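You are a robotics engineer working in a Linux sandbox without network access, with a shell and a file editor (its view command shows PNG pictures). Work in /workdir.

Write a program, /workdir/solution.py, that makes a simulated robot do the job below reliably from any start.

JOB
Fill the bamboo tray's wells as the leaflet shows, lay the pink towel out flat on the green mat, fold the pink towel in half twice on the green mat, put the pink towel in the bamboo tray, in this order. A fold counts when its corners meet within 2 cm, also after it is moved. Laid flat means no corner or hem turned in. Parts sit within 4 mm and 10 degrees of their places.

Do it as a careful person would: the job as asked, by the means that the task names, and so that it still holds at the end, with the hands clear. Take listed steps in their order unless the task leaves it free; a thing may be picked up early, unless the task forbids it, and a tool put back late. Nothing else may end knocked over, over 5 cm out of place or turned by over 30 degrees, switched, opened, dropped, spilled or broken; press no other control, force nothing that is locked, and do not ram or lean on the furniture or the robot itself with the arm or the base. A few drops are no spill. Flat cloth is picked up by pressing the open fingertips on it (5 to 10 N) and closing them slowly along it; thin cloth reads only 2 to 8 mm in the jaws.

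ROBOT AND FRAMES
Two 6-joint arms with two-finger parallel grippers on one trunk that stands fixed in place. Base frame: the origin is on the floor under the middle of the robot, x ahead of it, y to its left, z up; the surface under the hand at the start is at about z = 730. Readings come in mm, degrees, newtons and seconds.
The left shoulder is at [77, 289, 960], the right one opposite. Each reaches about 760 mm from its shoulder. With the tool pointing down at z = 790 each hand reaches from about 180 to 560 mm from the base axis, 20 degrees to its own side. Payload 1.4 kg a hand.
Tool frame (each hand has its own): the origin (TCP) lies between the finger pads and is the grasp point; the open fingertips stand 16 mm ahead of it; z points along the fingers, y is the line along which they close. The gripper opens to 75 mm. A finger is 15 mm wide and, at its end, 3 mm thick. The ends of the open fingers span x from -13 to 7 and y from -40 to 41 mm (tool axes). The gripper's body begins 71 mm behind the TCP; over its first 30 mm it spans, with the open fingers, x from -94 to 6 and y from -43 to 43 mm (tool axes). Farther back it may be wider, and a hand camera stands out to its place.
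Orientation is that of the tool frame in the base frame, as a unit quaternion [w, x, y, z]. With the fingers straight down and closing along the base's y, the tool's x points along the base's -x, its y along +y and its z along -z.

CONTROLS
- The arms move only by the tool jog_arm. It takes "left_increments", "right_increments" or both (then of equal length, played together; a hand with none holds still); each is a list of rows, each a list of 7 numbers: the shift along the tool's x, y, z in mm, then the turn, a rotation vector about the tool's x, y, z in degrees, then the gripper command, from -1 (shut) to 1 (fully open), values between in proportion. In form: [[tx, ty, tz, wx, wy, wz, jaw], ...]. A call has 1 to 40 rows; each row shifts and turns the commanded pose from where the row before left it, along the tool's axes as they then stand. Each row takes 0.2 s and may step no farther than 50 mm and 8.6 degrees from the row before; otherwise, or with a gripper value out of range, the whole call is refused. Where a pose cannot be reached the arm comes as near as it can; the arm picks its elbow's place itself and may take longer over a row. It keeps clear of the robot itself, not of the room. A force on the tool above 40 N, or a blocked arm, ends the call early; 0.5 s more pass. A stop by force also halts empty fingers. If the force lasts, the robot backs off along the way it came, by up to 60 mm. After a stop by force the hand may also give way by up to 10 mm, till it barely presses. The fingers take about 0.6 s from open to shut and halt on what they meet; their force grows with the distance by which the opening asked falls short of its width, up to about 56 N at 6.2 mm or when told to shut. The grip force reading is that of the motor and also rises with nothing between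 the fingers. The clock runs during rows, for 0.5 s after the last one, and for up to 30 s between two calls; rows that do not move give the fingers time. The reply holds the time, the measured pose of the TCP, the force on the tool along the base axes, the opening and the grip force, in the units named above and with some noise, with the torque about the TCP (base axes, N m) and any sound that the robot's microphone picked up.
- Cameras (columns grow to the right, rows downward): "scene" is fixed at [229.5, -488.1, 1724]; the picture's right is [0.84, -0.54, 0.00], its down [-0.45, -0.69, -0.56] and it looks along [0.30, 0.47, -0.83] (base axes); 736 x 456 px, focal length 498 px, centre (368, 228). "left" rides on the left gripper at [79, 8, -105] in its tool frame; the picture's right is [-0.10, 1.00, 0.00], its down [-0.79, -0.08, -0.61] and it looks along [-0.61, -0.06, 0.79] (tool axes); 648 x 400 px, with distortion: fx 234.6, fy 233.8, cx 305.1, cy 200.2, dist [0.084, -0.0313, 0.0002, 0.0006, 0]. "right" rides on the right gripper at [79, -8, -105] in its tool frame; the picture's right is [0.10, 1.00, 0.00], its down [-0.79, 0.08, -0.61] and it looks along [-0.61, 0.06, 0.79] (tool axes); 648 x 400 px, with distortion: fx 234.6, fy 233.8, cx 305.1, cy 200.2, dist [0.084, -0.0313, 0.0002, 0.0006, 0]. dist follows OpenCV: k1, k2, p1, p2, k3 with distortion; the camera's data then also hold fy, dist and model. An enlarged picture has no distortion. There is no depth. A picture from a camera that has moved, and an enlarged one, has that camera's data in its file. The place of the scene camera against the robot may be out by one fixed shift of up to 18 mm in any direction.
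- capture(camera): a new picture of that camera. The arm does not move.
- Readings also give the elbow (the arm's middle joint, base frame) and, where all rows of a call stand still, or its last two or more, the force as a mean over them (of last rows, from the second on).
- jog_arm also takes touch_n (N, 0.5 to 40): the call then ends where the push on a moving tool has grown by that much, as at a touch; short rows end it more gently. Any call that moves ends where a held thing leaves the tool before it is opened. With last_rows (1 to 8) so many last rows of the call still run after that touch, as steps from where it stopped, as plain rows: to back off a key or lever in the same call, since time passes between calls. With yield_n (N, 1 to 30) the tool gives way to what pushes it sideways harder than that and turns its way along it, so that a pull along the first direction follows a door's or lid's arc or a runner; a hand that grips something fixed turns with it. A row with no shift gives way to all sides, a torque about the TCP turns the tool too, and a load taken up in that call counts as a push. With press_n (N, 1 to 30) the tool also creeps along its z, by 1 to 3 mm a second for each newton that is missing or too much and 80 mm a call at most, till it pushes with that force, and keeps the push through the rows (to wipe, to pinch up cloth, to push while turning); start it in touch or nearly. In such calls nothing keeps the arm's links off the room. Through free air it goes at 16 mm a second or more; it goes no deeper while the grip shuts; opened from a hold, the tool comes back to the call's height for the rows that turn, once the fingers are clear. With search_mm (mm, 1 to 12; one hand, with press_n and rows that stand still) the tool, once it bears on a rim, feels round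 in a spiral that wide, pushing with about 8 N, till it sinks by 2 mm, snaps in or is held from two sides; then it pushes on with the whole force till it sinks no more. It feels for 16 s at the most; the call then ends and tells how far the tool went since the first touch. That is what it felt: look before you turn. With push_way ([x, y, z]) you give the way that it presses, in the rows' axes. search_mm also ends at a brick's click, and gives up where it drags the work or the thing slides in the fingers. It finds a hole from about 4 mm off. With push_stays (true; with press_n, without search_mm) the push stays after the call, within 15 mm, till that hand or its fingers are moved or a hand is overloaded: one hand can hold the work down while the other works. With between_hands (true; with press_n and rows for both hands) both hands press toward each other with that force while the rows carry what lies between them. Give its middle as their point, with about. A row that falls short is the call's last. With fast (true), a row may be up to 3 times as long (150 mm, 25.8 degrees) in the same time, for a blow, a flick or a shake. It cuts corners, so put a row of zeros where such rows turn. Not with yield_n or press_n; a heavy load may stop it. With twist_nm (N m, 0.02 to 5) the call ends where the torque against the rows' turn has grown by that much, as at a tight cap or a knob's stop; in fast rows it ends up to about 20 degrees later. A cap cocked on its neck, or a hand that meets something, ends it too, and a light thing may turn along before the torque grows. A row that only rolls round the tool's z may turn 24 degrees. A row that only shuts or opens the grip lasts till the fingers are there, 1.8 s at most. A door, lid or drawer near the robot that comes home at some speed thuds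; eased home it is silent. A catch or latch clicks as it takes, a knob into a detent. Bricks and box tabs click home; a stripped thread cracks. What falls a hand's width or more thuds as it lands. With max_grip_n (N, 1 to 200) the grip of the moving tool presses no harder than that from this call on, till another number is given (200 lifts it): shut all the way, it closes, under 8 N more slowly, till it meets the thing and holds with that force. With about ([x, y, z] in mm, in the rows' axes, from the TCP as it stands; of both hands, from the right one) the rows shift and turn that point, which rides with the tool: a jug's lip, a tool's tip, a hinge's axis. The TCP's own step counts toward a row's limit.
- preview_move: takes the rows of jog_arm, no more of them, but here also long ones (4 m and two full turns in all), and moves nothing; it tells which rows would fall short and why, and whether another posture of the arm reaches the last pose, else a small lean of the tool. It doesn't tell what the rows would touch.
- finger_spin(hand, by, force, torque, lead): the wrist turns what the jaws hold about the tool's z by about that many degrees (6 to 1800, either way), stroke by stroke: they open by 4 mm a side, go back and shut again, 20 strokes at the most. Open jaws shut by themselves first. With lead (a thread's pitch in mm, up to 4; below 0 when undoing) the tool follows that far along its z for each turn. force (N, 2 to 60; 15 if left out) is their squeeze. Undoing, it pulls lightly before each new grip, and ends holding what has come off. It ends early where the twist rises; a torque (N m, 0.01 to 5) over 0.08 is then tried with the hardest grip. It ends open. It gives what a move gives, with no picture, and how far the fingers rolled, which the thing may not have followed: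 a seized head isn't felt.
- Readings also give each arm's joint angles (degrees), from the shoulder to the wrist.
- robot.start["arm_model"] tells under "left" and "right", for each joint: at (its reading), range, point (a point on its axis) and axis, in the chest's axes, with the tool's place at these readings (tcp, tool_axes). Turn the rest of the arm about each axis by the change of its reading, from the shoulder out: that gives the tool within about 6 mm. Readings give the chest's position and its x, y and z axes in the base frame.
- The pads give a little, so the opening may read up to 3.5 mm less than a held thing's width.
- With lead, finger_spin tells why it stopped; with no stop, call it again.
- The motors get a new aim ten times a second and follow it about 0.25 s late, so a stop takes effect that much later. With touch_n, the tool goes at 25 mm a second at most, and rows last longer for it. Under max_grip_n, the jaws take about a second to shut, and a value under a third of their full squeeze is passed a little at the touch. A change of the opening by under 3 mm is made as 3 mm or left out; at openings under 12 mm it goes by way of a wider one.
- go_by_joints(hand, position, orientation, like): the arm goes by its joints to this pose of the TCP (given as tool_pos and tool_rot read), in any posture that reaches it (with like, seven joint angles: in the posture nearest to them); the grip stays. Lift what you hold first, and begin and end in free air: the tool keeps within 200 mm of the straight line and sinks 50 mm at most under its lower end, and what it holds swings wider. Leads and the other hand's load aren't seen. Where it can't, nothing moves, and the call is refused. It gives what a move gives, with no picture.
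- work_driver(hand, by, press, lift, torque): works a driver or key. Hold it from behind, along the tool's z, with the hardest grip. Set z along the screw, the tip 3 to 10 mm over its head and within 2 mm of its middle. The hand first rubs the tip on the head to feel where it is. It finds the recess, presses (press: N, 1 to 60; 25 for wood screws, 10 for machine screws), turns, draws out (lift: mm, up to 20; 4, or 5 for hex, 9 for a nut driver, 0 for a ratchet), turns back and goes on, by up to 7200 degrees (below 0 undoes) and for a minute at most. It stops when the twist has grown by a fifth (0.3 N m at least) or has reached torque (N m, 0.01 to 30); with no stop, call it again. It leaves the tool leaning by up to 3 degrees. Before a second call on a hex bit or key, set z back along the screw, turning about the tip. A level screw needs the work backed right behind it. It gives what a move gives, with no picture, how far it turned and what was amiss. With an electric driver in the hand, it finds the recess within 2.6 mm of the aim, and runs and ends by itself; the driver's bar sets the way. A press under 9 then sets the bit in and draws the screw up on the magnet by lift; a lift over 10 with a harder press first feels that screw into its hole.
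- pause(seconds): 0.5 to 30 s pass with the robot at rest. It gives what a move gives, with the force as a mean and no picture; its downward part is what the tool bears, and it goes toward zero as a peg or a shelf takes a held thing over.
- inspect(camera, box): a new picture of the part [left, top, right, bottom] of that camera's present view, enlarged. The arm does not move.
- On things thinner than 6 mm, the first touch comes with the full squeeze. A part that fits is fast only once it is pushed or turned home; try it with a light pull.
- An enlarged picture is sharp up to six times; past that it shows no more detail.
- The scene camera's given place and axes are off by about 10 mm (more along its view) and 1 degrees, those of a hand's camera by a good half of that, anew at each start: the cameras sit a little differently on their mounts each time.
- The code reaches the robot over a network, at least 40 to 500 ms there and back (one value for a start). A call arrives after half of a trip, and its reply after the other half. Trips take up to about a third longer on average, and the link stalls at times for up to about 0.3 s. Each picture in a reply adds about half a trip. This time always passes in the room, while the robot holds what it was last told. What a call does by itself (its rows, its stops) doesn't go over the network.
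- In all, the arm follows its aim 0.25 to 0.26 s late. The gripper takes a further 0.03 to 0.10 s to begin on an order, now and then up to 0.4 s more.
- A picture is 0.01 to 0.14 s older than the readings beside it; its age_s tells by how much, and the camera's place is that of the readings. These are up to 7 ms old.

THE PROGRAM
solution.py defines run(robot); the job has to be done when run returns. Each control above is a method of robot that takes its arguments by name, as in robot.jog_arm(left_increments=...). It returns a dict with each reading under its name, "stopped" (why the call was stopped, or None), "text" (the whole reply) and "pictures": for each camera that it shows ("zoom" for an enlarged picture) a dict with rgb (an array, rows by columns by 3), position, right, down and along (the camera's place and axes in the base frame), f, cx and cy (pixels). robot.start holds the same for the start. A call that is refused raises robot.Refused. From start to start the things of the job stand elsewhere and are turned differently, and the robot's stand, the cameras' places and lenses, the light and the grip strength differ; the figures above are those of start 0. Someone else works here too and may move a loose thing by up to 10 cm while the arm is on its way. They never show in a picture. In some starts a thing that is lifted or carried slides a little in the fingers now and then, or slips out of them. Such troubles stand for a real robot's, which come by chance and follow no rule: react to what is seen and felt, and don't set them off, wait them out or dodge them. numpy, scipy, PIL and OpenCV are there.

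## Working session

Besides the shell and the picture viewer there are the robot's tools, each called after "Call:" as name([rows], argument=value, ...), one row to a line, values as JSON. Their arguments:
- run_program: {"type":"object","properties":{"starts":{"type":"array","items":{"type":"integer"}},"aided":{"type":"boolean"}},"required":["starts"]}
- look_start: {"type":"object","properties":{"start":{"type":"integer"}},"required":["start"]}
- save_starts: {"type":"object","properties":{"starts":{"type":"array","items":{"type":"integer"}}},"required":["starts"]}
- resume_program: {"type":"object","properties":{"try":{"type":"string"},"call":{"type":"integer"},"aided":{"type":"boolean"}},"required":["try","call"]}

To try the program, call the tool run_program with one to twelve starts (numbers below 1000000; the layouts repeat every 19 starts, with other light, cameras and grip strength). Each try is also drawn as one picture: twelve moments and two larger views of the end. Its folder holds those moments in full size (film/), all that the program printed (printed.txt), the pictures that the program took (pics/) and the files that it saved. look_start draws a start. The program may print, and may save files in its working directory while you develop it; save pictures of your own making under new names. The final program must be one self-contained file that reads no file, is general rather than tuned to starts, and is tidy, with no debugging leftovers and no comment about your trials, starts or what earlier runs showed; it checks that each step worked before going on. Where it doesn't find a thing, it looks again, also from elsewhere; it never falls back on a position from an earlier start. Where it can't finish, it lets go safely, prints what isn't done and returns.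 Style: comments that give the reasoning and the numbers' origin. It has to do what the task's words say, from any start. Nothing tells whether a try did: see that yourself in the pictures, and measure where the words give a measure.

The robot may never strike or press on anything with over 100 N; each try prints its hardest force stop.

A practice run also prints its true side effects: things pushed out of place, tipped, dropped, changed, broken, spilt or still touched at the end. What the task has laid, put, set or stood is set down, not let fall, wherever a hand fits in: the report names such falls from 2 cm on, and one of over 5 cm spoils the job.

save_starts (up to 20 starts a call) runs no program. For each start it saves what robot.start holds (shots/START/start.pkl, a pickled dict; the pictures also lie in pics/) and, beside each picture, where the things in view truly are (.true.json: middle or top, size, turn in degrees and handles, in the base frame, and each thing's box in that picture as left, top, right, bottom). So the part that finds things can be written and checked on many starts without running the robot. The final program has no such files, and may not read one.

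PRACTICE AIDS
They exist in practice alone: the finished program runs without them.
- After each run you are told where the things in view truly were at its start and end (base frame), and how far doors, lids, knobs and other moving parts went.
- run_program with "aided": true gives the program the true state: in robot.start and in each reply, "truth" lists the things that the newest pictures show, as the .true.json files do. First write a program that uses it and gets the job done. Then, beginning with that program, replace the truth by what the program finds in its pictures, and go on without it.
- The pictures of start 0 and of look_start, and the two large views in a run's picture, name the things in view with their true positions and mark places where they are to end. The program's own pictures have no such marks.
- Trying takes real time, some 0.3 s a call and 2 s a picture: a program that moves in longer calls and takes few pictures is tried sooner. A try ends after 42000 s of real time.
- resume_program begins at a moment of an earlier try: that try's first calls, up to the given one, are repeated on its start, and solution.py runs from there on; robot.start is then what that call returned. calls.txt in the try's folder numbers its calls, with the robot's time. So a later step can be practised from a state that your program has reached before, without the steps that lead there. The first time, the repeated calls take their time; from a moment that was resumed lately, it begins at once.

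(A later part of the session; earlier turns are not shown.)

```bash
cd /workdir && cat p6_cloth.py
```

```text
# ---------------------------------------------------------------------------------------------
# Handling cloth. Places here are those of the point between the fingertips.
# ---------------------------------------------------------------------------------------------

TIP = vec(-3, 0, TIP_AHEAD)  # the middle of the fingers' ends, in tool axes
LEANS = sorted(np.arange(-40, 76, 2.5), key=abs)
HOVER = 100.0  # over the mat, and so over the parts in their wells


def tip_pose(point, axes):
    return point - axes @ TIP, axes


def tip_of(rig, hand):
    place, axes = rig.pose(hand)
    return place + axes @ TIP


def within_reach(rig, hand, point, axes):
    """The pose with the fingertips at the point, leaned away from the shoulder or toward it, and
    if need be turned, no more than the arm needs."""
    best = -3, None  # the joints' limits and the margins allow for that much
    for swing, angle in itertools.product((0, -15, 15, -30, 30), LEANS):
        pose = tip_pose(point, leaning(turn(Z * swing) @ axes, point - ARM_BASE[hand], angle))
        best = max(best, (rig.room(hand, *pose), pose), key=lambda option: option[0])
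        if best[0] > 1:
            break
    if best[1] is None:
        note("unreachable", hand, point, bearing(-axes[:, 0]))  # DEV
        raise Trouble(f"the towel's way is out of the {hand} arm's reach")
    return best[1]


def carry(rig, paths, speed, **options):
    """Leads fingertips through (point, axes) waypoints. Cloth does not mind how the hand leans,
    so the axes give way wherever the arm could not follow otherwise."""
    keys = {hand: [(tip_of(rig, hand), rig.pose(hand)[1]), *path] for hand, path in paths.items()}
    legs = np.max([[length(b[0] - a[0]) for a, b in zip(path, path[1:])]
                   for path in keys.values()], 0)
    poses = {hand: [within_reach(rig, hand, a + part * (b - a),
                                 a_axes @ turn(part * turn_vector(a_axes.T @ b_axes)))
                    for (a, a_axes), (b, b_axes), leg in zip(path, path[1:], legs)
                    for part in np.linspace(0, 1, 2 + int(leg / 50))[1:]]
             for hand, path in keys.items()}
    return rig.move(poses, speed, **options)


def holds_cloth(rig, *hands):
    """Empty jaws read 0 mm; a single hem in them reads 2 mm."""
    return all(1 < rig.width[hand] < 20 for hand in hands)


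def bring(rig, paths, speed, **options):
    """carry() for hands that hold the towel. True if they arrived and still hold it."""
    return carry(rig, paths, speed, **options) and holds_cloth(rig, *paths)


def raise_cloth(rig, hands, height):
    """Lifts what has just been pinched. Pressing leaves the command a degree or two off the hand,
    which would throw a long call off by a centimetre; this short one brings the two together."""
    return bring(rig, {hand: [(at_height(tip_of(rig, hand), MAT_Z + height), rig.pose(hand)[1])]
                       for hand in hands}, 70)


def let_go(rig, hands, opening=44):
    """Opens slowly and draws the fingers out along their length, so that the pinched ridge can
    unroll behind them; then rises clear."""
    rig.grip({hand: np.linspace(0, opening, 4)[1:].clip(min(rig.width[hand], opening)) for hand in hands})
    back = {hand: tip_of(rig, hand) - 45 * rig.pose(hand)[1][:, 2] + 15 * Z for hand in hands}
    carry(rig, {hand: [(back[hand], rig.pose(hand)[1])] for hand in hands}, 60)
    carry(rig, {hand: [(back[hand] + 75 * Z, rig.pose(hand)[1])] for hand in hands}, 150)


def tray_gap(rig, points):
    """The least distance of the points from the tray, in plan."""
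    return length(np.maximum(abs(from_base(rig.calibration.tray, points)[:, :2]) - TRAY_HALF, 0)).min()


Pinch = collections.namedtuple("Pinch", "cost hand point axes")


def plan_pinch(rig, hand, point, heading, leeway=0, pitch=0, lean=0 * Z):
    """The tool axes nearest to this heading and pitch with which the hand can pinch at the point;
    the cost is how many degrees off they are, and infinite if there are none. Both fingertips
    must bear, so the hand is only rolled by what `lean` (degrees along a way) asks for."""
    options = [(abs(swing) * 0.6 + abs(tilt - pitch), swing, tilt)
               for swing in range(-leeway, leeway + 1, 10) for tilt in range(-30, 41, 5)]
    for cost, swing, tilt in sorted(options):
        axes = leaning(attitude(heading + swing, tilt), lean, length(lean))
        poses = [tip_pose(at_height(point, MAT_Z + up), axes) for up in (3, HOVER)]
        fingers = finger_points(poses[0], 54)
        if (all(rig.room(hand, *pose) > 1 for pose in poses)
                and (tray_gap(rig, fingers[fingers[:, 2] < RACK_Z + 4]) > 4 or not tray_gap(rig, [point]))):
            return Pinch(cost, hand, at_height(point, MAT_Z), axes)
    return Pinch(math.inf, hand, point, None)


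def pinch(rig, cloth, plan, opening, force, radius, aim=lambda picture, point: (point, 0)):
    """Looks from close by whether the towel still lies as it did within `radius` of the planned
    point, presses the open fingertips on it and closes them slowly along it. `aim` may take a
    better point, and a turn of the hand, from that picture. True if the jaws then hold cloth."""
    _, hand, point, axes = plan
    rig.travel({hand: tip_pose(point + HOVER * Z, axes)}, {hand: FULL_OPENING}, rest=2)
    picture = rig.look(hand)
    shift = cloth.shift_seen(picture, point, radius)
    if shift is None:
        return False
    point, swing = aim(picture, point + shift)
    if rig.room(hand, *tip_pose(point + 5 * Z, turn(Z * swing) @ axes)) > -1:
        axes = turn(Z * swing) @ axes
    # A finger's end reaches 10 mm to either side of its middle, so pitch makes one edge lower.
    above = tip_pose(point + (18 + 10 * abs(axes[2, 0]) + opening / 2 * abs(axes[2, 1])) * Z, axes)
    rig.move({hand: [above]}, 120, {hand: opening})
    rig.settle({hand: above}, within=1.5, tries=2)
    dev_pinch(rig, hand, "above", point)  # DEV
    for _ in range(4):  # friction can slow the creep, so it goes on till the hand sinks no more
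        before = tip_of(rig, hand)[2]
        press_down(rig, hand, force, [opening] * 8)
        if tip_of(rig, hand)[2] > before - 1.5 or tip_of(rig, hand)[2] < MAT_Z + 2:
            break
    dev_pinch(rig, hand, "pressed", point)  # DEV
    # The ridge collapsing between the fingers can pass for a thing lost, which ends the call.
    openings = np.linspace(opening, 0, 9)[1:]
    while len(openings) and not press_down(rig, hand, force, openings):
        openings = openings[1:][openings[1:] < rig.width[hand] - 2]
    dev_pinch(rig, hand, "shut", point)  # DEV
    return holds_cloth(rig, hand)


def release(rig):
    """Ends a move that has not gone as planned: whatever is still held is lowered to the mat, and
    the hands let go and rise clear."""
    holding = [hand for hand in HANDS if holds_cloth(rig, hand)]
    if any(tip_of(rig, hand)[2] > MAT_Z + 45 for hand in holding):
        carry(rig, {hand: [(at_height(tip_of(rig, hand), MAT_Z + 40),
                            attitude(bearing(-rig.pose(hand)[1][:, 0])))] for hand in holding}, 100)
    low = [hand for hand in HANDS if rig.width[hand] < 20 or tip_of(rig, hand)[2] < MAT_Z + 80]
    if low:
        let_go(rig, low)


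# ---------------------------------------------------------------------------------------------
# Laying the towel out. The work frame has its origin under the middle of the flat towel's near
# hem, and the mat's axes.
# ---------------------------------------------------------------------------------------------

def footprint(work):
    return to_base(work, [(u, v, MAT_Z) for u in np.linspace(0, TOWEL_SHORT, 7)
                          for v in np.linspace(-TOWEL_LONG / 2, TOWEL_LONG / 2, 7)])


def work_frame(rig):
    """The near hem lies 25 mm inside the mat, and no nearer than x = 258, where a hand's camera
    would meet the robot's beam. With the middle at y = 145 the left hand reaches the towel's right
    end to fold it and the right hand its middle to take it away; the tray may force it leftward."""
    mat = rig.calibration.mat
    u, v, _ = from_base(mat, (258, 145, 0))
    for v in np.arange(min(v, MAT_HALF[1] - 235), MAT_HALF[1] - 225, 5):
        work = to_base(mat, (max(u, 25 - MAT_HALF[0]), v, 0)) + mat[2] * Z
        if tray_gap(rig, footprint(work)) > 15:
            break
    return work


def plan_tip(rig, hand, tip, outward):
    """A heap's tip is pinched across its bisector, with the hand facing `outward` or the heap; in
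    the latter case it is pitched forward, to keep the fingers' sloping backs off the heap."""
    return plan_pinch(rig, hand, tip.point + 22 * tip.inward,
                      bearing(tip.inward) + 180 * outward, 80, 0 if outward else 20)


def pinch_tip(rig, cloth, tip, plan):
    """A tip that slips from between the fingers is tried again farther in, with a wider bite."""
    return any(pinch(rig, cloth, plan._replace(point=plan.point + more * tip.inward), 40 + 2 * more, 8, 60)
               for more in (0, 8))


def plan_hem_end(rig, hand, cloth, tip, way, outward):
    """The end of a hem that runs that way from the tip is pinched with the jaws closing along the
    hem, 30 mm from the corner. Squeezed on the bias, the weave would shear instead of rising."""
    way = max([unit(way), *tip.sides], key=lambda side: side @ unit(way) + 0.06 * (side @ unit(way) < 0.9999))
    inside = np.cross(way, Z) * SIDE[hand] * (1 if outward else -1)
    a, b = ((cloth.outline[length(cloth.outline - tip.point) < 70] - tip.point) @ axis for axis in (way, inside))
    a, b = a.min() + BITE[0], min(b[abs(a - a.min() - BITE[0]) < 15], default=0)
    # Pitched forward, a fingertip bears on its rear edge, 10 mm behind its middle.
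    return plan_pinch(rig, hand, tip.point + a * way + (b + (8 if outward else 18)) * inside,
                      bearing(inside) + 180 * outward, 30, 15)


def tow_goal(rig, hand, start, work, side, inset=40):
    """Where a corner is towed to: along the near hem's place to the left (side 1) or the right,
    by 340 mm if the mat, the tray and the arm's reach allow."""
    goals = to_base(work, [(max(inset, 293 - work[0]), side * v, MAT_Z) for v in range(100, 340, 10)])
    for goal, farther in zip(goals, goals[1:]):
        if (length(goal - start) > 340 or tray_gap(rig, [farther]) < 35
                or abs(from_base(rig.calibration.mat, farther)[1]) > MAT_HALF[1] - 30
                or length((farther - ARM_BASE[hand])[:2]) > 500):
            break
    return goal


def tow(rig, hand, goal, work):
    """Draws a held corner low over the mat and leaves it at the goal. That pulls the heap out and
    straightens the hem from this corner to the next."""
    start, side = tip_of(rig, hand), np.sign(from_base(work, goal)[1])
    axes = attitude(work[2] - side * (90 if side == SIDE[hand] else 35), 15)
    # Bowing toward the robot, the way draws the heap's far end into reach.
    bend = vec(goal[0], (start[1] + goal[1]) / 2, MAT_Z + 70)
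    if bring(rig, {hand: [(bend, axes), (goal + 45 * Z - 25 * side * Y, axes), (goal + 12 * Z, axes)]},
             130, rest=1):
        let_go(rig, [hand], 36)


def spread(rig, work, outward):
    """Lifts the towel by the held ends of a long hem and lays it down with the same face up,
    dragging it a little so that it comes to lie smooth. The hem that is held ends as the far one
    if the hands face `outward`."""
    def way(*stages):
        # The hem is taut at this span: at each end 42 mm of it are in the jaws or beyond them.
        return {hand: [(to_base(work, (TOWEL_SHORT + 25 - u if outward else u, SIDE[hand] * (TOWEL_LONG / 2 - BITE[2]), MAT_Z + z)),
                        attitude(work[2], 15, SIDE[hand] * roll)) for u, z, roll in stages] for hand in HANDS}

    # The hanging hem is to touch down 50 mm beyond its place, if the leaflet leaves room for that.
    far = TOWEL_SHORT + 50
    if rig.leaflet is not None and not outward:
        foot = from_base(work, to_base(rig.leaflet, [(0, v, 0) for v in np.linspace(-1, 1, 15) * LEAFLET_HALF]))
        far = max(TOWEL_SHORT, min([far] + [u - 25 for u, v, _ in foot if abs(v) < TOWEL_LONG / 2 + 30]))
    note("SPREAD", outward, far, BITE, TOUCH[0])  # DEV
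    if (raise_cloth(rig, HANDS, 50)
            and bring(rig, way((170, TOWEL_SHORT + 35, 0), (far, TOWEL_SHORT + 20, 0)), 130, rest=2)
            and dev_span(rig, "hang")  # DEV
            and bring(rig, way(*dev_touch(far), (45, 42, 12), (15, 16, 18)), 130, rest=1)):
        dev_span(rig, "laid")  # DEV
        return let_go(rig, HANDS, 40)
    # If one corner has slipped out, the other is towed aside, so that it does not end in a heap.
    for hand in HANDS:
        if holds_cloth(rig, hand) and not holds_cloth(rig, other(hand)):
            rig.travel({other(hand): rest_pose(other(hand))})
            tow(rig, hand, tow_goal(rig, hand, at_height(work, MAT_Z), work, SIDE[hand]), work)


def lay_out(rig, cloth, work, tried, side=None):
    """One move toward a flat towel: both hands spread it if they can take the ends of a long hem;
    otherwise one hand tows the tip that is most like a corner. `tried` holds the places pinched so
    far: they are avoided, and the more there are, the less likely a hem will do."""
    def staleness(*tips):
        return 12 * sum(length(tip.point - point) < 50 for tip in tips for point in tried)

    hems, options = long_hems(cloth), []
    dev_choose()  # DEV
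    for score, *tips in hems[:4]:
        way = tips[0].point - tips[1].point
        score -= staleness(*tips)
        if score > max(-45 - 8 * len(tried), hems[0][0] - 70) and length(way) > 320 and abs(bearing(way) - 90) < 70:
            outward = np.cross(way, cloth.outline.mean(0) - tips[1].point)[2] > 0
            plans = [plan_hem_end(rig, hand, cloth, tip, -SIDE[hand] * way, outward) for hand, tip in zip(HANDS, tips)]
            note("PAIR", score, *[tip.point for tip in tips], outward, [p.cost for p in plans])  # DEV
            cost = sum(plan.cost for plan in plans)
            if cost < 110:
                options.append((cost / 2 - score - 300 * (outward == side), tips, plans, outward))
    if options:
        _, tips, plans, outward = min(options, key=lambda option: option[0])
        tried += [tip.point for tip in tips]
        rig.travel({"right": rest_pose("right")})
        if all(any(pinch(rig, cloth, plan, opening, 8, 70) for opening in BITE[1]) for plan in plans):
            spread(rig, work, outward)
        return
    # A corner is sharp and sticks far out. It should go a long way, and away from the heap.
    for tip, (hand, side) in itertools.product(cloth.tips(), (("right", -1), ("left", -1), ("left", 1))):
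        goal = tow_goal(rig, hand, tip.point, work, side, np.clip(170 - from_base(work, cloth.outline.mean(0))[0], 40, 120))
        cost = (tip.blunt + staleness(tip) - length(cloth.outline - tip.point).max()
                + max(0, 340 - length(goal - tip.point))**2 / 300 + 25 * (hand == "left") + 25 * (side > 0)
< truncated lines 275-290 >
...ay
# ---------------------------------------------------------------------------------------------

def fold_along(rig, cloth, sheet, work):
    """The first fold. Each hand pinches the middle of a short hem; lifted, the halves hang side by
    side, and they are laid down away from the robot. False if the hands cannot reach the hems."""
    def middle(picture, point):
        """An error here counts twice in the fold, so the hem is measured again from close by."""
        ends = [hem_seen(picture, rig.calibration.mat, point, side * sheet.across, 8) for side in (1, -1)]
        note("HEM", [end and (end[0] - point) @ sheet.across for end in ends])  # DEV
        whole = all(ends) and abs(length(ends[0][0] - ends[1][0]) - TOWEL_SHORT) < 16
        return (ends[0][0] + ends[1][0]) / 2 if whole else point, 0

    plans = [plan_pinch(rig, hand, end - 14 * SIDE[hand] * sheet.along, bearing(-SIDE[hand] * sheet.along))
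             for hand, end in zip(HANDS, sheet.corners.mean(1)[::-1])]
    if max(plan.cost for plan in plans) == math.inf:
        return False
    rig.travel({"right": rest_pose("right")})
    if all(pinch(rig, cloth, plan, 50, 8, 260, middle) for plan in plans):
        span = length((tip_of(rig, "left") - tip_of(rig, "right"))[:2])

        def way(*stages):
            return {hand: [(to_base(work, (u, SIDE[hand] * span / 2, MAT_Z + z)),
                            leaning(attitude(work[2] - 90 * SIDE[hand]), -toward(work[2]), lean))
                           for u, z, lean in stages] for hand in HANDS}

        # The hems graze the mat at first, so that they trail instead of curling under. The top
        # layer is on the inside of the bend at the jaws and gains 9 mm there; leaning lessens that.
        if (raise_cloth(rig, HANDS, 40) and raise_cloth(rig, HANDS, 160)
                and bring(rig, way((-30, 155, 0)), 110, rest=3)
                and dev_hang(rig)  # DEV
                and bring(rig, way((-15, 136, 0), (60, 105, 5), (105, 62, 18), (132, 37, 28), (150, 17, 32)), 110, rest=1)):
            dev_f1(rig, "down")  # DEV
            let_go(rig, HANDS, 40)
    return True


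# The pinch for the second fold: its distance from the strip's end and from its open side, and the
# opening. The outer fingertip just bears on the hems. Ten millimetres farther in, the flap beyond
# the jaws would be too heavy to unroll when it is let go.
FLAP_INSET, FLAP_SIDE, FLAP_OPENING = 30, 60, 54


def fold_across(rig, cloth, strip):
    """The second fold. The left hand pinches a ridge across both layers at the strip's right end
    and turns that end over onto the left one. False if it cannot reach."""
    def inside(corner, hem, inset):
        return corner + FLAP_SIDE * hem + inset * np.cross(Z, hem)

    def aim(picture, point):
        corner, hem = corner_seen(picture, mat, strip.corners[0, 0] + point - plan.point, -strip.along, hems[0])
        note("AIM", (inside(corner, hem, FLAP_INSET) - point) @ np.stack([strip.along, strip.across]).T, wrap(bearing(hem) - bearing(hems[0])))  # DEV
        return inside(corner, hem, FLAP_INSET), wrap(bearing(hem) - bearing(hems[0]))

    # The strip is a little bowed, so each end is reckoned from its own hem.
    mat, hems = rig.calibration.mat, unit(strip.corners[:, 1] - strip.corners[:, 0])
    plan = plan_pinch(rig, "left", inside(strip.corners[0, 0], hems[0], FLAP_INSET), bearing(hems[0]))
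    if plan.cost == math.inf:
        return False
    rig.travel({"right": rest_pose("right")})
    if not pinch(rig, cloth, plan, FLAP_OPENING, 10, 200, aim):
        return True
    start, axes = at_height(tip_of(rig, "left"), MAT_Z), rig.pose("left")[1]

    def way(corner, hem, *stages):
        """Let go, the ridge and the flap beyond it unroll by their length less what has slipped
        under the fingertips, and 5 mm away from the open side. The farther the hand leans over, the
        less the two layers part in doing so; 55 degrees is all that the gripper's body allows."""
        goal = inside(corner, hem, 11.5 - FLAP_INSET - FLAP_OPENING / 2) - 1 * hem
        return [(start + part * (goal - start) + z * Z, leaning(attitude(bearing(heading)), np.cross(heading, Z), lean))
                for part, z, lean in stages for heading in [(1 - part) * -axes[:, 0] + part * hem]]

    # The pinch and the turning drag the strip by about 15 mm, so its left end is measured when the
    # hand is nearly there.
    corner = strip.corners[1, 0] + start - plan.point - 15 * strip.along
    over = way(corner, hems[1], (0.2, 88, 16), (0.45, 110, 38), (0.75, 82, 55), (0.9, 52, 55), (0.99, 36, 55))
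    # Two layers read 6 mm or more in the jaws, and one 4 mm; then the end is put back.
    if not (bring(rig, {"left": [(start + 12 * strip.along + 35 * Z, axes)]}, 70) and rig.width["left"] > 5):
        note("ONE LAYER", rig.width["left"])  # DEV
        carry(rig, {"left": [(start - 5 * strip.along + 15 * Z, axes)]}, 70)
        return True
    if not bring(rig, {"left": over}, 100, rest=2):
        return True
    guess = corner  # DEV
    corner, hem = corner_seen(rig.look("left"), mat, corner, strip.along, hems[1])
    dev_end(rig, strip, guess, corner, wrap(bearing(hem) - bearing(hems[1])))  # DEV
    down, = way(corner, hem, (1, 23, 55))
    if bring(rig, {"left": [down]}, 40, rest=1):
        rig.settle({"left": within_reach(rig, "left", *down)}, 2, 2)
        note("W", rig.width["left"], tip_of(rig, "left") - down[0])  # DEV
        let_go(rig, ["left"])
        dev_look(rig, "unrolled", strip.along)  # DEV
    return True


def unfold(rig, cloth, packet, work):
    """Undoes both folds as far as one hand can. It takes the top layer alone by its hem, lifts it
    till the towel hangs, and lays it down leftward. That leaves a long hem on top, on the robot's
    side. False if the hand cannot reach."""
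    # Both fingertips bear on the top layer even if it is 2 cm short.
    plan = plan_pinch(rig, "left", packet.corners[1, 0] + UNDO[0] * packet.across - 40 * packet.along,
                      bearing(packet.across), 20)
    if plan.cost == math.inf:
        return False
    rig.travel({"right": rest_pose("right")})
    if any(pinch(rig, cloth, plan, opening, 7, 200) for opening in (30, 35, 42)) and raise_cloth(rig, ["left"], 35):
        def way(*stages):
            return {"left": [(to_base(work, (20 + UNDO[0], v, MAT_Z + z)), attitude(work[2])) for v, z in stages]}

        # The towel hangs 370 mm from the jaws; its hem grazes the mat at first, and so trails.
        note("UNDO w", rig.width["left"], UNDO); tw("undo lifted")  # DEV
        if (bring(rig, way((100, 130), (20, 200), (-70, 290), (-190, 400)), 130, rest=3)
                and dev_span(rig, "undo hang")  # DEV
                and bring(rig, way((-190, 370), (-90, 315), (50, 150), (140, 50), (175, 17)), 130, rest=1)):
            let_go(rig, ["left"])
    return True


# The packet is pinched this far off its middle, toward the side with the four corners; any farther
# from the jaws, the lowest of them would droop and be turned under when it is laid down.
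OFF_MIDDLE = 16


def plan_packet(rig, hems, along):
    """The packet is taken by its four hems, which keeps its corners together; by its crease it
    would fan open. One fingertip bears on top of it and the other, by a lean of 12 degrees, on the
    mat 5 mm before the hems. Gives the pinch, and the headings of the packet, hems first, as it
    lies and as it is to lie in the tray; they count on from each other the way the wrist can turn."""
    point, tray, options = hems - 32 * along + OFF_MIDDLE * np.cross(Z, along), rig.calibration.tray, []
    for side, end in itertools.product((90, -90), (90, -90)):
        plans, headings = [], []
        for at, angle in ((point, bearing(along)), (to_base(tray, (0, -26, 0)), tray[2] + end)):
            plans.append(plan_pinch(rig, "right", at, angle + side, lean=-12 * toward(angle)))
            radial = bearing(at - ARM_BASE["right"])
            headings.append(radial + wrap(angle + side - radial) - side)
        # The crease, which is let down first, had better hang at the end away from the parts.
        options.append((plans[0].cost + min(plans[1].cost, 60) / 2 + 20 * (end < 0), plans[0], side, *headings))
    return min(options, key=lambda option: option[0])[1:]


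def slide_packet(rig, packet, work):
    """The left hand presses its open fingertips on the packet and slides it within the right hand's
    reach, turning it till its hems face that arm. Cloth clings to cloth more than to the mat, so the
    layers move as one, except that the top one gives way toward the crease. So the packet never
    goes crease first: it goes sideways from the table's edge, turns, and only then goes right."""
    turned = wrap(-135 - bearing(packet.along))
    for y in range(130, 300, 15):
        way = vec(work[0] + 150, y, MAT_Z) - packet.middle
        stages = [(packet.middle + way * (ramp(part, 0, 0.4), ramp(part, 0.4, 1), 0), part * turned)
                  for part in np.linspace(0, 1, 6)]
        if tray_gap(rig, np.vstack([circle(place, 130, 16)[:, 0] for place, _ in stages])) > 5:
            break

    def poses(heading, z):
        return [tip_pose(place + z * Z, attitude(heading + angle)) for place, angle in stages]

    heading = max(range(-180, 180, 15), key=lambda h: min(rig.room("left", *pose) for pose in poses(h, 15)))
    rig.travel({"left": poses(heading, HOVER)[0], "right": rest_pose("right")}, {"left": FULL_OPENING})
    rig.move({"left": poses(heading, 4 * LAYER + 10)[:1]}, 120)
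    press_down(rig, "left", 3, [FULL_OPENING] * 8)
    note("SLIDE", stages[-1], heading, tip_of(rig, "left"))  # DEV
    rig.move({"left": poses(heading, tip_of(rig, "left")[2] - MAT_Z)[1:]}, 130, press_n=3)
    note("SLID", tip_of(rig, "left"), rig.reply["left_ft_force"])  # DEV
    rig.shift({"left": 90 * Z}, 120)
    return stages[-1][0], turn(Z * turned) @ packet.along


def carry_packet(rig, cloth, packet, plan, side, first, last):
    """Lifts the packet till it hangs clear of the parts, and lays it into the tray crease first."""
    def stage(crease, heading, ahead, z):
        return (at_height(crease + ahead * toward(heading) + OFF_MIDDLE * toward(heading + 90), MAT_Z + z),
                leaning(attitude(heading + side), -toward(heading), 12))

    # Four layers in a ridge read 11 to 13 mm; with less, the lowest has been left behind.
    rig.travel({"left": rest_pose("left")})
    dev_quad("before", packet.along)  # DEV
    if not (pinch(rig, cloth, plan, 74, 8, 200) and rig.width["right"] > 9 and raise_cloth(rig, ["right"], 35)):
        return packet.middle, packet.along
    # The middle of the tray's floor is at v = -26. The fingertips end 155 mm from the crease.
    goal = to_base(rig.calibration.tray, (0, -26, MAT_Z))
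    start, end = packet.corners[0].mean(0), goal - 106 * toward(last)
    way = [stage(start, first, 140, 90), stage(start, first, 90, 155), stage(start, first, 50, 215)]
    way += [stage(start + part * (end - start), first + part * (last - first), 50 * (1 - part), 240)
            for part in (0.2, 0.4, 0.6, 0.8, 1)]
    if (bring(rig, {"right": way}, 130, rest=3)
            and bring(rig, {"right": [stage(end, last, ahead, z) for ahead, z in
                                      ((10, 175), (40, 140), (85, 105), (133, 60), (155, 27))]}, 100, rest=1)):
        note("W", rig.width["right"])  # DEV
        let_go(rig, ["right"], 54)
        dev_look(rig, "free", toward(last), "right")  # DEV
    return goal, toward(last)


def in_tray(rig, cloth):
    u, v, _ = from_base(rig.calibration.tray, cloth.outline).T
    note("INTRAY", u.min(), u.max(), v.min(), v.max())  # DEV
    return max(abs(u).max() - TRAY_HALF[0], -v.min() - TRAY_HALF[1], v.max() - RACK_FROM_V - 10) < 20


def put_away(rig, cloth, packet, work):
    """Takes the packet into the tray, or else within reach of the hand that can. Gives where its
    middle is then, and the way from its crease to its hems."""
    plan, *headings = plan_packet(rig, packet.corners[1].mean(0), packet.along)
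    note("PUT", plan.cost, *headings)  # DEV
    if plan.cost > 20:
        return slide_packet(rig, packet, work)
    return carry_packet(rig, cloth, packet, plan, *headings)


def fold_towel(rig, expected):
    """Lays the towel out, folds it twice and puts it in the tray; gives how far apart its corners
    are there. It is looked at after every move, and its outline tells whether to go on, to try that
    move again, or to undo the folds and begin anew."""
    # Bounds of the long and the short sides and of a corner's gap after each step. A fold that is
    # 2 cm off makes the outline 1 cm larger. The loose ones tell a poor fold from a heap.
    shapes = (((390, 430), (258, 290), 13), ((385, 430), (122, 158), 18), ((185, 240), (122, 175), 30))
    loose_packet = (160, 270), (100, 200), 50
    done, folds, way, tried = 0, 0, Y, []  # steps that have worked; folds made, well or poorly
    for hand in HANDS:  # told only to shut, the jaws often halt on the ridge with a fifth of that
        rig.grip({hand: FULL_OPENING}, max_grip_n=50)
    for moves_left in range(MOVES, 0, -1):
        cloth = see_towel(rig, expected, 2**folds)
        sheet, work = Sheet(cloth, way), work_frame(rig)
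        dev_sheet(rig, done, cloth, sheet)  # DEV
        if done == 3:
            view_tray(rig)
            if in_tray(rig, cloth):
                return corners_apart(rig, sheet, TRAY_FLOOR_Z)
        # Moving it may part the corners by a little more. Starting anew takes up to ten moves.
        if (done < 3 and sheet.measures(*shapes[done])
                and dev_accept(done, tried)  # DEV
                and (done < 2 or moves_left < 10 or corners_apart(rig, sheet, MAT_Z) < 18.5)):
            done += 1
        elif done and not sheet.measures(*shapes[done - 1]):
            done = 0
        expected, way = footprint(work), Y
        try:
            if done == 3:
                middle, way = put_away(rig, cloth, sheet, work)
                expected = circle(middle, 130, 12)[:, 0]
            elif done == 2 and fold_across(rig, cloth, sheet):
                folds, expected = 2, circle(sheet.middle + 100 * sheet.along, 130, 12)[:, 0]
            elif done == 1 and fold_along(rig, cloth, sheet, work):
                folds, expected = 1, expected[:28] + 25 * toward(work[2])
            elif folds and sheet.measures(*loose_packet) and unfold(rig, cloth, sheet, work):
                done, folds, expected = 0, 1, expected[:28]
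            else:
                lay_out(rig, cloth, work, tried, False if folds else dev_side())
                done = folds = 0
        except Trouble as trouble:
            print(f"A move was broken off ({trouble}); the next look shows what has come of it.")
            note("TROUBLE", trouble)  # DEV
        release(rig)
    raise Trouble("the towel does not come to lie as it should")
```

```bash
cd /workdir && sed -n 272,293p p6_cloth.py; cat p5_towel.py
```

```text
        goal = tow_goal(rig, hand, tip.point, work, side, np.clip(170 - from_base(work, cloth.outline.mean(0))[0], 40, 120))
        cost = (tip.blunt + staleness(tip) - length(cloth.outline - tip.point).max()
                + max(0, 340 - length(goal - tip.point))**2 / 300 + 25 * (hand == "left") + 25 * (side > 0)
                - 70 * unit(goal - tip.point) @ unit(tip.point - cloth.outline.mean(0)))
        if not near_other(hand, tip.point):
            options += [(cost + plan.cost / 2, tip, plan, goal)
                        for plan in (plan_tip(rig, hand, tip, outward) for outward in (False, True))]
    cost, tip, plan, goal = min(options, key=lambda option: option[0], default=[math.inf] * 4)
    if cost == math.inf:
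        raise Trouble("no hand can reach a corner of the towel")
    note("TOW", plan.hand, plan.point, goal, bearing(-plan.axes[:, 0]))  # DEV
    tried.append(tip.point)
    rig.travel({other(plan.hand): rest_pose(other(plan.hand))})
    if pinch_tip(rig, cloth, tip, plan) and raise_cloth(rig, [plan.hand], 40):
        tow(rig, plan.hand, goal, work)


# ---------------------------------------------------------------------------------------------
# Folding it and putting it away
# ---------------------------------------------------------------------------------------------

def fold_along(rig, cloth, sheet, work):


# ---------------------------------------------------------------------------------------------
# Seeing the towel
# ---------------------------------------------------------------------------------------------

TOWEL_LONG, TOWEL_SHORT = 418.0, 276.0  # measured on the towel lying flat
LAYER = 6.0  # what each layer adds to the folded towel's height

Tip = collections.namedtuple("Tip", "index point inward angle blunt sides square")


def glares(rgb):
    return (rgb[..., 0] > 240) & (rgb[..., 2] >= rgb[..., 1])


def shows_towel(rgb):
    return (is_pink(rgb) > 0.3) | glares(rgb)


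def sort_cloth(picture, points, mat):
    """Masks of the points that show the towel's pink, bare ground, glare on the mat (which only
    the towel is bright enough for), and anything at all."""
    view = picture.colours(points) * ~behind_beam(points, picture.place)[..., None]
    u, v, _ = from_base(mat, points).transpose(2, 0, 1)
    glare = glares(view) & (in_box(u, v, MAT_HALF[0] - 15, MAT_HALF[1] - 15) > 0)
    pale = ndimage.binary_erosion((is_pale(view) > 0.7) & (is_pink(view) < 0.1) & ~glare,
                                  iterations=2)  # blurred edges are pale too, but thin
    bare = (is_mat(view) > 0.6) | (is_wood(view) > 0.8) | pale
    return np.array([is_pink(view) > 0.3, bare, glare, view.max(-1) > 8])


def hem_seen(picture, mat, point, outward, spread):
    """Where a picture from close by shows the towel to end `outward` of a point on it, and which
    way is truly outward there. A line is fitted to its edge over `spread` mm to either side; where
    that edge is hidden, the result is None."""
    sideways, aside, steps = np.cross(Z, outward), np.linspace(-spread, spread, 15), np.arange(0, 170, 0.5)
    points = at_height(point, MAT_Z + LAYER - 1) + aside[:, None, None] * sideways + steps[:, None] * outward
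    pink, bare, glare, seen = sort_cloth(picture, points, mat)
    cloth, beyond = (ndimage.binary_opening(mask, np.ones((1, 5))) for mask in (pink | glare, bare))
    ends = (steps * (cloth & (beyond.cumsum(1) == 0))).max(1)
    # What follows the edge may be too shadowed to tell, but it must not be the hand itself.
    clear = (ends > 0) & (seen & (abs(steps - ends[:, None] - 6) < 3)).any(1)
    if clear.sum() < 8:
        return None
    slope, distance = stats.theilslopes(ends[clear], aside[clear], method="joint")[:2]
    return point + distance * outward, unit(outward - slope * sideways)


def corner_seen(picture, mat, corner, outward, hem):
    """Measures a corner that is known to about a centimetre. Its hem runs the way `hem` and faces
    `outward`. Gives the corner and that way anew, or as they were if an edge is hidden."""
    end = hem_seen(picture, mat, corner - 20 * outward + 45 * hem, outward, 32)
    side = hem_seen(picture, mat, corner - 20 * outward + 28 * hem, -hem, 8)
    if end is None or side is None or end[1] @ outward < 0.95:
        return corner, hem
    hem = unit(hem - (hem @ end[1]) * end[1])
    return end[0] + (side[0] - end[0]) @ hem * hem, hem


def evenly(line, step):
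    """A closed line, smoothed a little and with its points `step` apart."""
    line = ndimage.gaussian_filter1d(line, 1.0, axis=0, mode="wrap")
    line = np.vstack([line, line[:1]])
    along = np.r_[0, np.cumsum(length(np.diff(line, axis=0)))]
    return np.stack([np.interp(np.arange(0, along[-1], step), along, k) for k in line.T], 1)


class Cloth:
    """The towel's footprint at the height z: what some picture shows pink and none shows bare,
    so that several views carve away what a heap's height adds to each."""

    def __init__(self, pictures, mat, z):
        plan = Plan(mat[:2] - (350, 490), mat[:2] + (350, 490), 2)
        points = plan.points(z)
        pink, bare, glare, seen = np.any([sort_cloth(p, points, mat) for p in pictures], 0)
        labels, count = ndimage.label(ndimage.binary_opening((pink | glare) & ~bare, np.ones((3, 3))))
        self.area, self.z, self.mat = 0.0, z, mat.copy()
        if not count:
            return
        mask = labels == 1 + np.argmax(ndimage.sum(pink, labels, range(1, count + 1)))
        mask = ndimage.binary_fill_holes(ndimage.binary_closing(mask, np.ones((3, 3))))
        contour = max(cv2.findContours(np.uint8(mask), cv2.RETR_EXTERNAL, cv2.CHAIN_APPROX_NONE)[0],
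                      key=len)[:, 0]
        self.area = mask.sum() * plan.cell**2
        self.whole = (ndimage.binary_dilation(mask, iterations=3) & ~mask & ~seen).sum() < 12
        self.outline = evenly(points[contour[:, 1], contour[:, 0]], 2.0)

    def tips(self):
        """Where the outline comes to a point, judged over 30 mm to either side. `blunt` is the
        angle over 10 mm: about 110 degrees for a true corner, and more for a rounded fold."""
        line = self.outline
        before, after, *close = (unit(np.roll(line, k, 0) - line) for k in (15, -15, 5, -5))
        inward = unit(before + after)
        angle, blunt = (np.degrees(np.arccos(np.clip((a * b).sum(1), -1, 1)))
                        for a, b in ((before, after), close))
        blunt = ndimage.minimum_filter1d(blunt, 5, mode="wrap")
        winding = np.cross(line, np.roll(line, -1, 0))[:, 2].sum()
        angle[np.cross(after, before)[:, 2] * winding < 0] = 180  # a notch is no tip
        sharpest = (angle == ndimage.minimum_filter1d(angle, 21, mode="wrap")) & (angle < 140)
        tips = []
        for k in np.flatnonzero(sharpest):
            # A corner that lies out has two straight hems, 80 mm long at least, at a right angle.
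            hems = [line.take(k + way * np.arange(5, 41), 0, mode="wrap") for way in (-1, 1)]
            sides = [unit(hem[-1] - hem[0]) for hem in hems]
            bow = max(abs(np.cross(hem - hem[0], side)[:, 2]).max() for hem, side in zip(hems, sides))
            square = ramp(abs(sides[0] @ sides[1]), 0.4, 0.15) * ramp(bow, 8, 3)
            tips.append(Tip(k, line[k], inward[k], angle[k], blunt[k], sides, square))
        return tips

    def shift_seen(self, picture, point, radius, expected=0 * Z):
        """How far off a picture from close by shows the outline around a point to be, the nearest
        parts counting most; None if no shift within 25 mm of the expected one makes it fit."""
        plan, most = Plan(point[:2] - radius, point[:2] + radius + 0.5, 1), 25
        pink, bare, _, _ = sort_cloth(picture, plan.points(self.z), self.mat)
        votes = (1.0 * pink - bare) / (1 + (2.5 * length(plan.xy - point[:2]) / radius) ** 4)
        inside = np.full(np.array(votes.shape) + 2 * most, -1, np.float32)
        cv2.fillPoly(inside, [np.int32(((self.outline + expected)[:, :2] - plan.low + most)[:, ::-1].round())], 1)
        misfit = (abs(votes).sum() - cv2.matchTemplate(inside, np.float32(votes), cv2.TM_CCORR)) / 2
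        shifts = most - np.indices(misfit.shape).transpose(1, 2, 0)
        best = np.unravel_index(np.argmin(misfit + min(4, radius / 20) * length(shifts)), misfit.shape)
        note("shift", shifts[best], misfit[best] / radius, abs(votes).sum() / radius**2)  # DEV
        fits = misfit[best] < 14 * radius and abs(shifts[best]).max() < most
        return vec(*shifts[best], 0) + expected if fits else None


class Sheet:
    """The four sides that fit a Cloth's outline best; dragging bows a hem by a centimetre, so
    long sides are parabolas. `along` is the direction of the longer two that is nearest to a given
    way; `across` points to the right of it. corners[a][b] is at the end -along (a = 0) or +along
    (a = 1), and on the side -across or +across."""

    def __init__(self, cloth, way):
        _, (first, second), angle = cv2.minAreaRect(np.float32(cloth.outline[:, :2]))
        along = toward(angle + 90 * (second > first))
        along *= 1 if along @ way > 0 else -1
        axes = np.stack([along, np.cross(along, Z)])
        local = cloth.outline @ axes.T
        low, high = local.min(0), local.max(0)
        local, half = (local - (low + high) / 2), (high - low) / 2
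        nearest = np.argmin(half - abs(local), 1)
        sides, self.waviness = {}, 0.0
        for k, side in itertools.product((0, 1), (0, 1)):
            some = local[(nearest == k) & ((local[:, k] > 0) == side) & (abs(local[:, 1 - k]) < half[1 - k] - 20)]
            sides[k, side] = np.poly1d(np.polyfit(some[:, 1 - k], some[:, k], 1 + (half[1 - k] > 120))
                                       if len(some) > 10 else 0)
            self.waviness = max([self.waviness, *abs(sides[k, side](some[:, 1 - k]) - some[:, k])])
        self.corners = np.zeros((2, 2, 3))
        for a, b in itertools.product((0, 1), (0, 1)):
            meet = vec(0, 0)
            for k in (0, 1) * 3:
                meet[k] = np.clip(sides[k, (a, b)[k]](meet[1 - k]), -half[k] - 30, half[k] + 30)
            self.corners[a, b] = ((low + high) / 2 + meet) @ axes + MAT_Z * Z
        self.middle = self.corners.mean((0, 1))
        self.lengths = length(self.corners[1] - self.corners[0])
        self.widths = length(self.corners[:, 1] - self.corners[:, 0])
        self.along = unit((self.corners[1] - self.corners[0]).sum(0))
        self.across = np.cross(self.along, Z)
        # A corner that is turned in leaves a gap between the outline and where its sides meet.
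        self.gaps = length((cloth.outline[:, None, None] - self.corners)[..., :2]).min(0)

    def measures(self, lengths, widths, gap):
        """Whether both long and both short sides lie within these bounds and no corner is missing."""
        return (all(lengths[0] < side < lengths[1] for side in self.lengths)
                and all(widths[0] < side < widths[1] for side in self.widths)
                and max(self.gaps.max(), self.waviness) < gap)


def long_hems(cloth):
    """Pairs of tips, the left one first, by how likely they are the ends of a long hem: about as
    far apart as that hem is long, with the outline running straight from one to the other, and
    best of all square corners whose sides point at each other. A likely pair scores over -50."""
    def likelihood(pair):
        way = pair[0].point - pair[1].point
        first, last = sorted(tip.index for tip in pair)
        aside = np.roll(abs(np.cross(cloth.outline - pair[0].point, unit(way))[:, 2]), -first)
        bow = min(aside[:last - first].max(), aside[last - first:].max())
        score = -max(0.7 * (TOWEL_LONG - 10 - length(way)), 2.5 * (length(way) - TOWEL_LONG - 10), 0)
        score -= 1.5 * max(bow - 20, 0)
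        for tip in pair:
            aligned = max(abs(side @ unit(way)) for side in tip.sides)
            score += 40 * tip.square * ramp(aligned, 0.85, 0.97) - max(tip.angle - 100, 0) / 2
        return score

    pairs = itertools.combinations(sorted(cloth.tips(), key=lambda tip: -tip.point[1]), 2)
    return sorted(((likelihood(pair), *pair) for pair in pairs), key=lambda entry: -entry[0])


def see_towel(rig, expected, layers=1):
    """Looks at the towel where it is expected, from at least two sides and until all of its
    outline has been seen. If it is not there, the whole mat is searched."""
    mat, pictures = rig.calibration.mat, []
    thirds = [to_base(mat, [(u - 60, v + dv, MAT_Z) for u in (-200, 0, 150) for dv in (-150, 150)])
              for v in (250, -250, 0)]
    for _ in range(7):
        pictures.append(look_over(rig, expected, pictures))
        cloth = Cloth(pictures, rig.calibration.mat, MAT_Z + min(layers * LAYER - 1, 16))
        if cloth.area > 0.08 * TOWEL_LONG * TOWEL_SHORT:
            expected = cloth.outline[::15]
            if cloth.whole and len(pictures) >= 2 + (layers == 1 and cloth.area < 0.4 * TOWEL_LONG * TOWEL_SHORT):
                keep("cloth", pictures[-1], outline=cloth.outline, tips=[tuple(t)[1:] for t in cloth.tips()], area=cloth.area)  # DEV
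                return cloth
        elif thirds:
            expected = thirds.pop(0)
    raise Trouble("the towel cannot be seen whole")


def corners_apart(rig, packet, floor):
    """How far apart the four corners of the towel are that lies folded twice on this floor. From
    above, its top layer is a smooth face that no sharp edge crosses. That layer goes the longest way
    round the folds, so its corner is the innermost; the farthest one shows in the outline beyond it."""
    out, aside = np.mgrid[-50:22:0.25, -50:22:0.25]
    points = (at_height(packet.corners[1, 0], floor + 4 * LAYER)
              + out[..., None] * packet.along - aside[..., None] * packet.across)
    frame = points[::287, ::287].reshape(4, 3)
    whole = look_over(rig, frame, backs=range(0, 250, 25), heights=(260,))
    picture = rig.close_up(whole, frame, 3)
    _KEPT[-1].update(tag="gap", packet=packet.corners, along=packet.along, floor=floor)  # DEV
    # Glare leaves green unsaturated the longest. A shadow's edge is as steep blurred as it is
    # unblurred, and so drops out of the difference.
    light = np.log(picture.colours(points)[..., 1] + 10)
    sharp = np.hypot(*(ndimage.gaussian_filter(light, np.roll((1.5, 6), k), np.roll((1, 0), k))
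                       - ndimage.gaussian_filter(light, np.roll((4, 6), k), np.roll((1, 0), k))
                       for k in (0, 1)))
    top, low = (ndimage.binary_opening(shows_towel(cv2.GaussianBlur(picture.colours(level), (0, 0), 1.5)),
                                       iterations=3) for level in (points, points - 2 * LAYER * Z))
    if not top[:80, :80].any():
        return math.inf
    smooth = top & (sharp < 3.5 * np.median(sharp[top]))
    labels, _ = ndimage.label(ndimage.binary_erosion(smooth, iterations=2, border_value=1))
    face = labels == 1 + np.bincount(labels[:80, :80].ravel(), minlength=2)[1:].argmax()
    corner = np.unravel_index(np.argmax(np.where(face, out + aside, -np.inf)), face.shape)
    out, aside = out - out[corner], aside - aside[corner]
    # The blur ends the face 2.5 mm short of either hem.
    return (np.hypot(out, aside) * (low & (out >= 0) & (aside >= 0))).max() - 3.5
```

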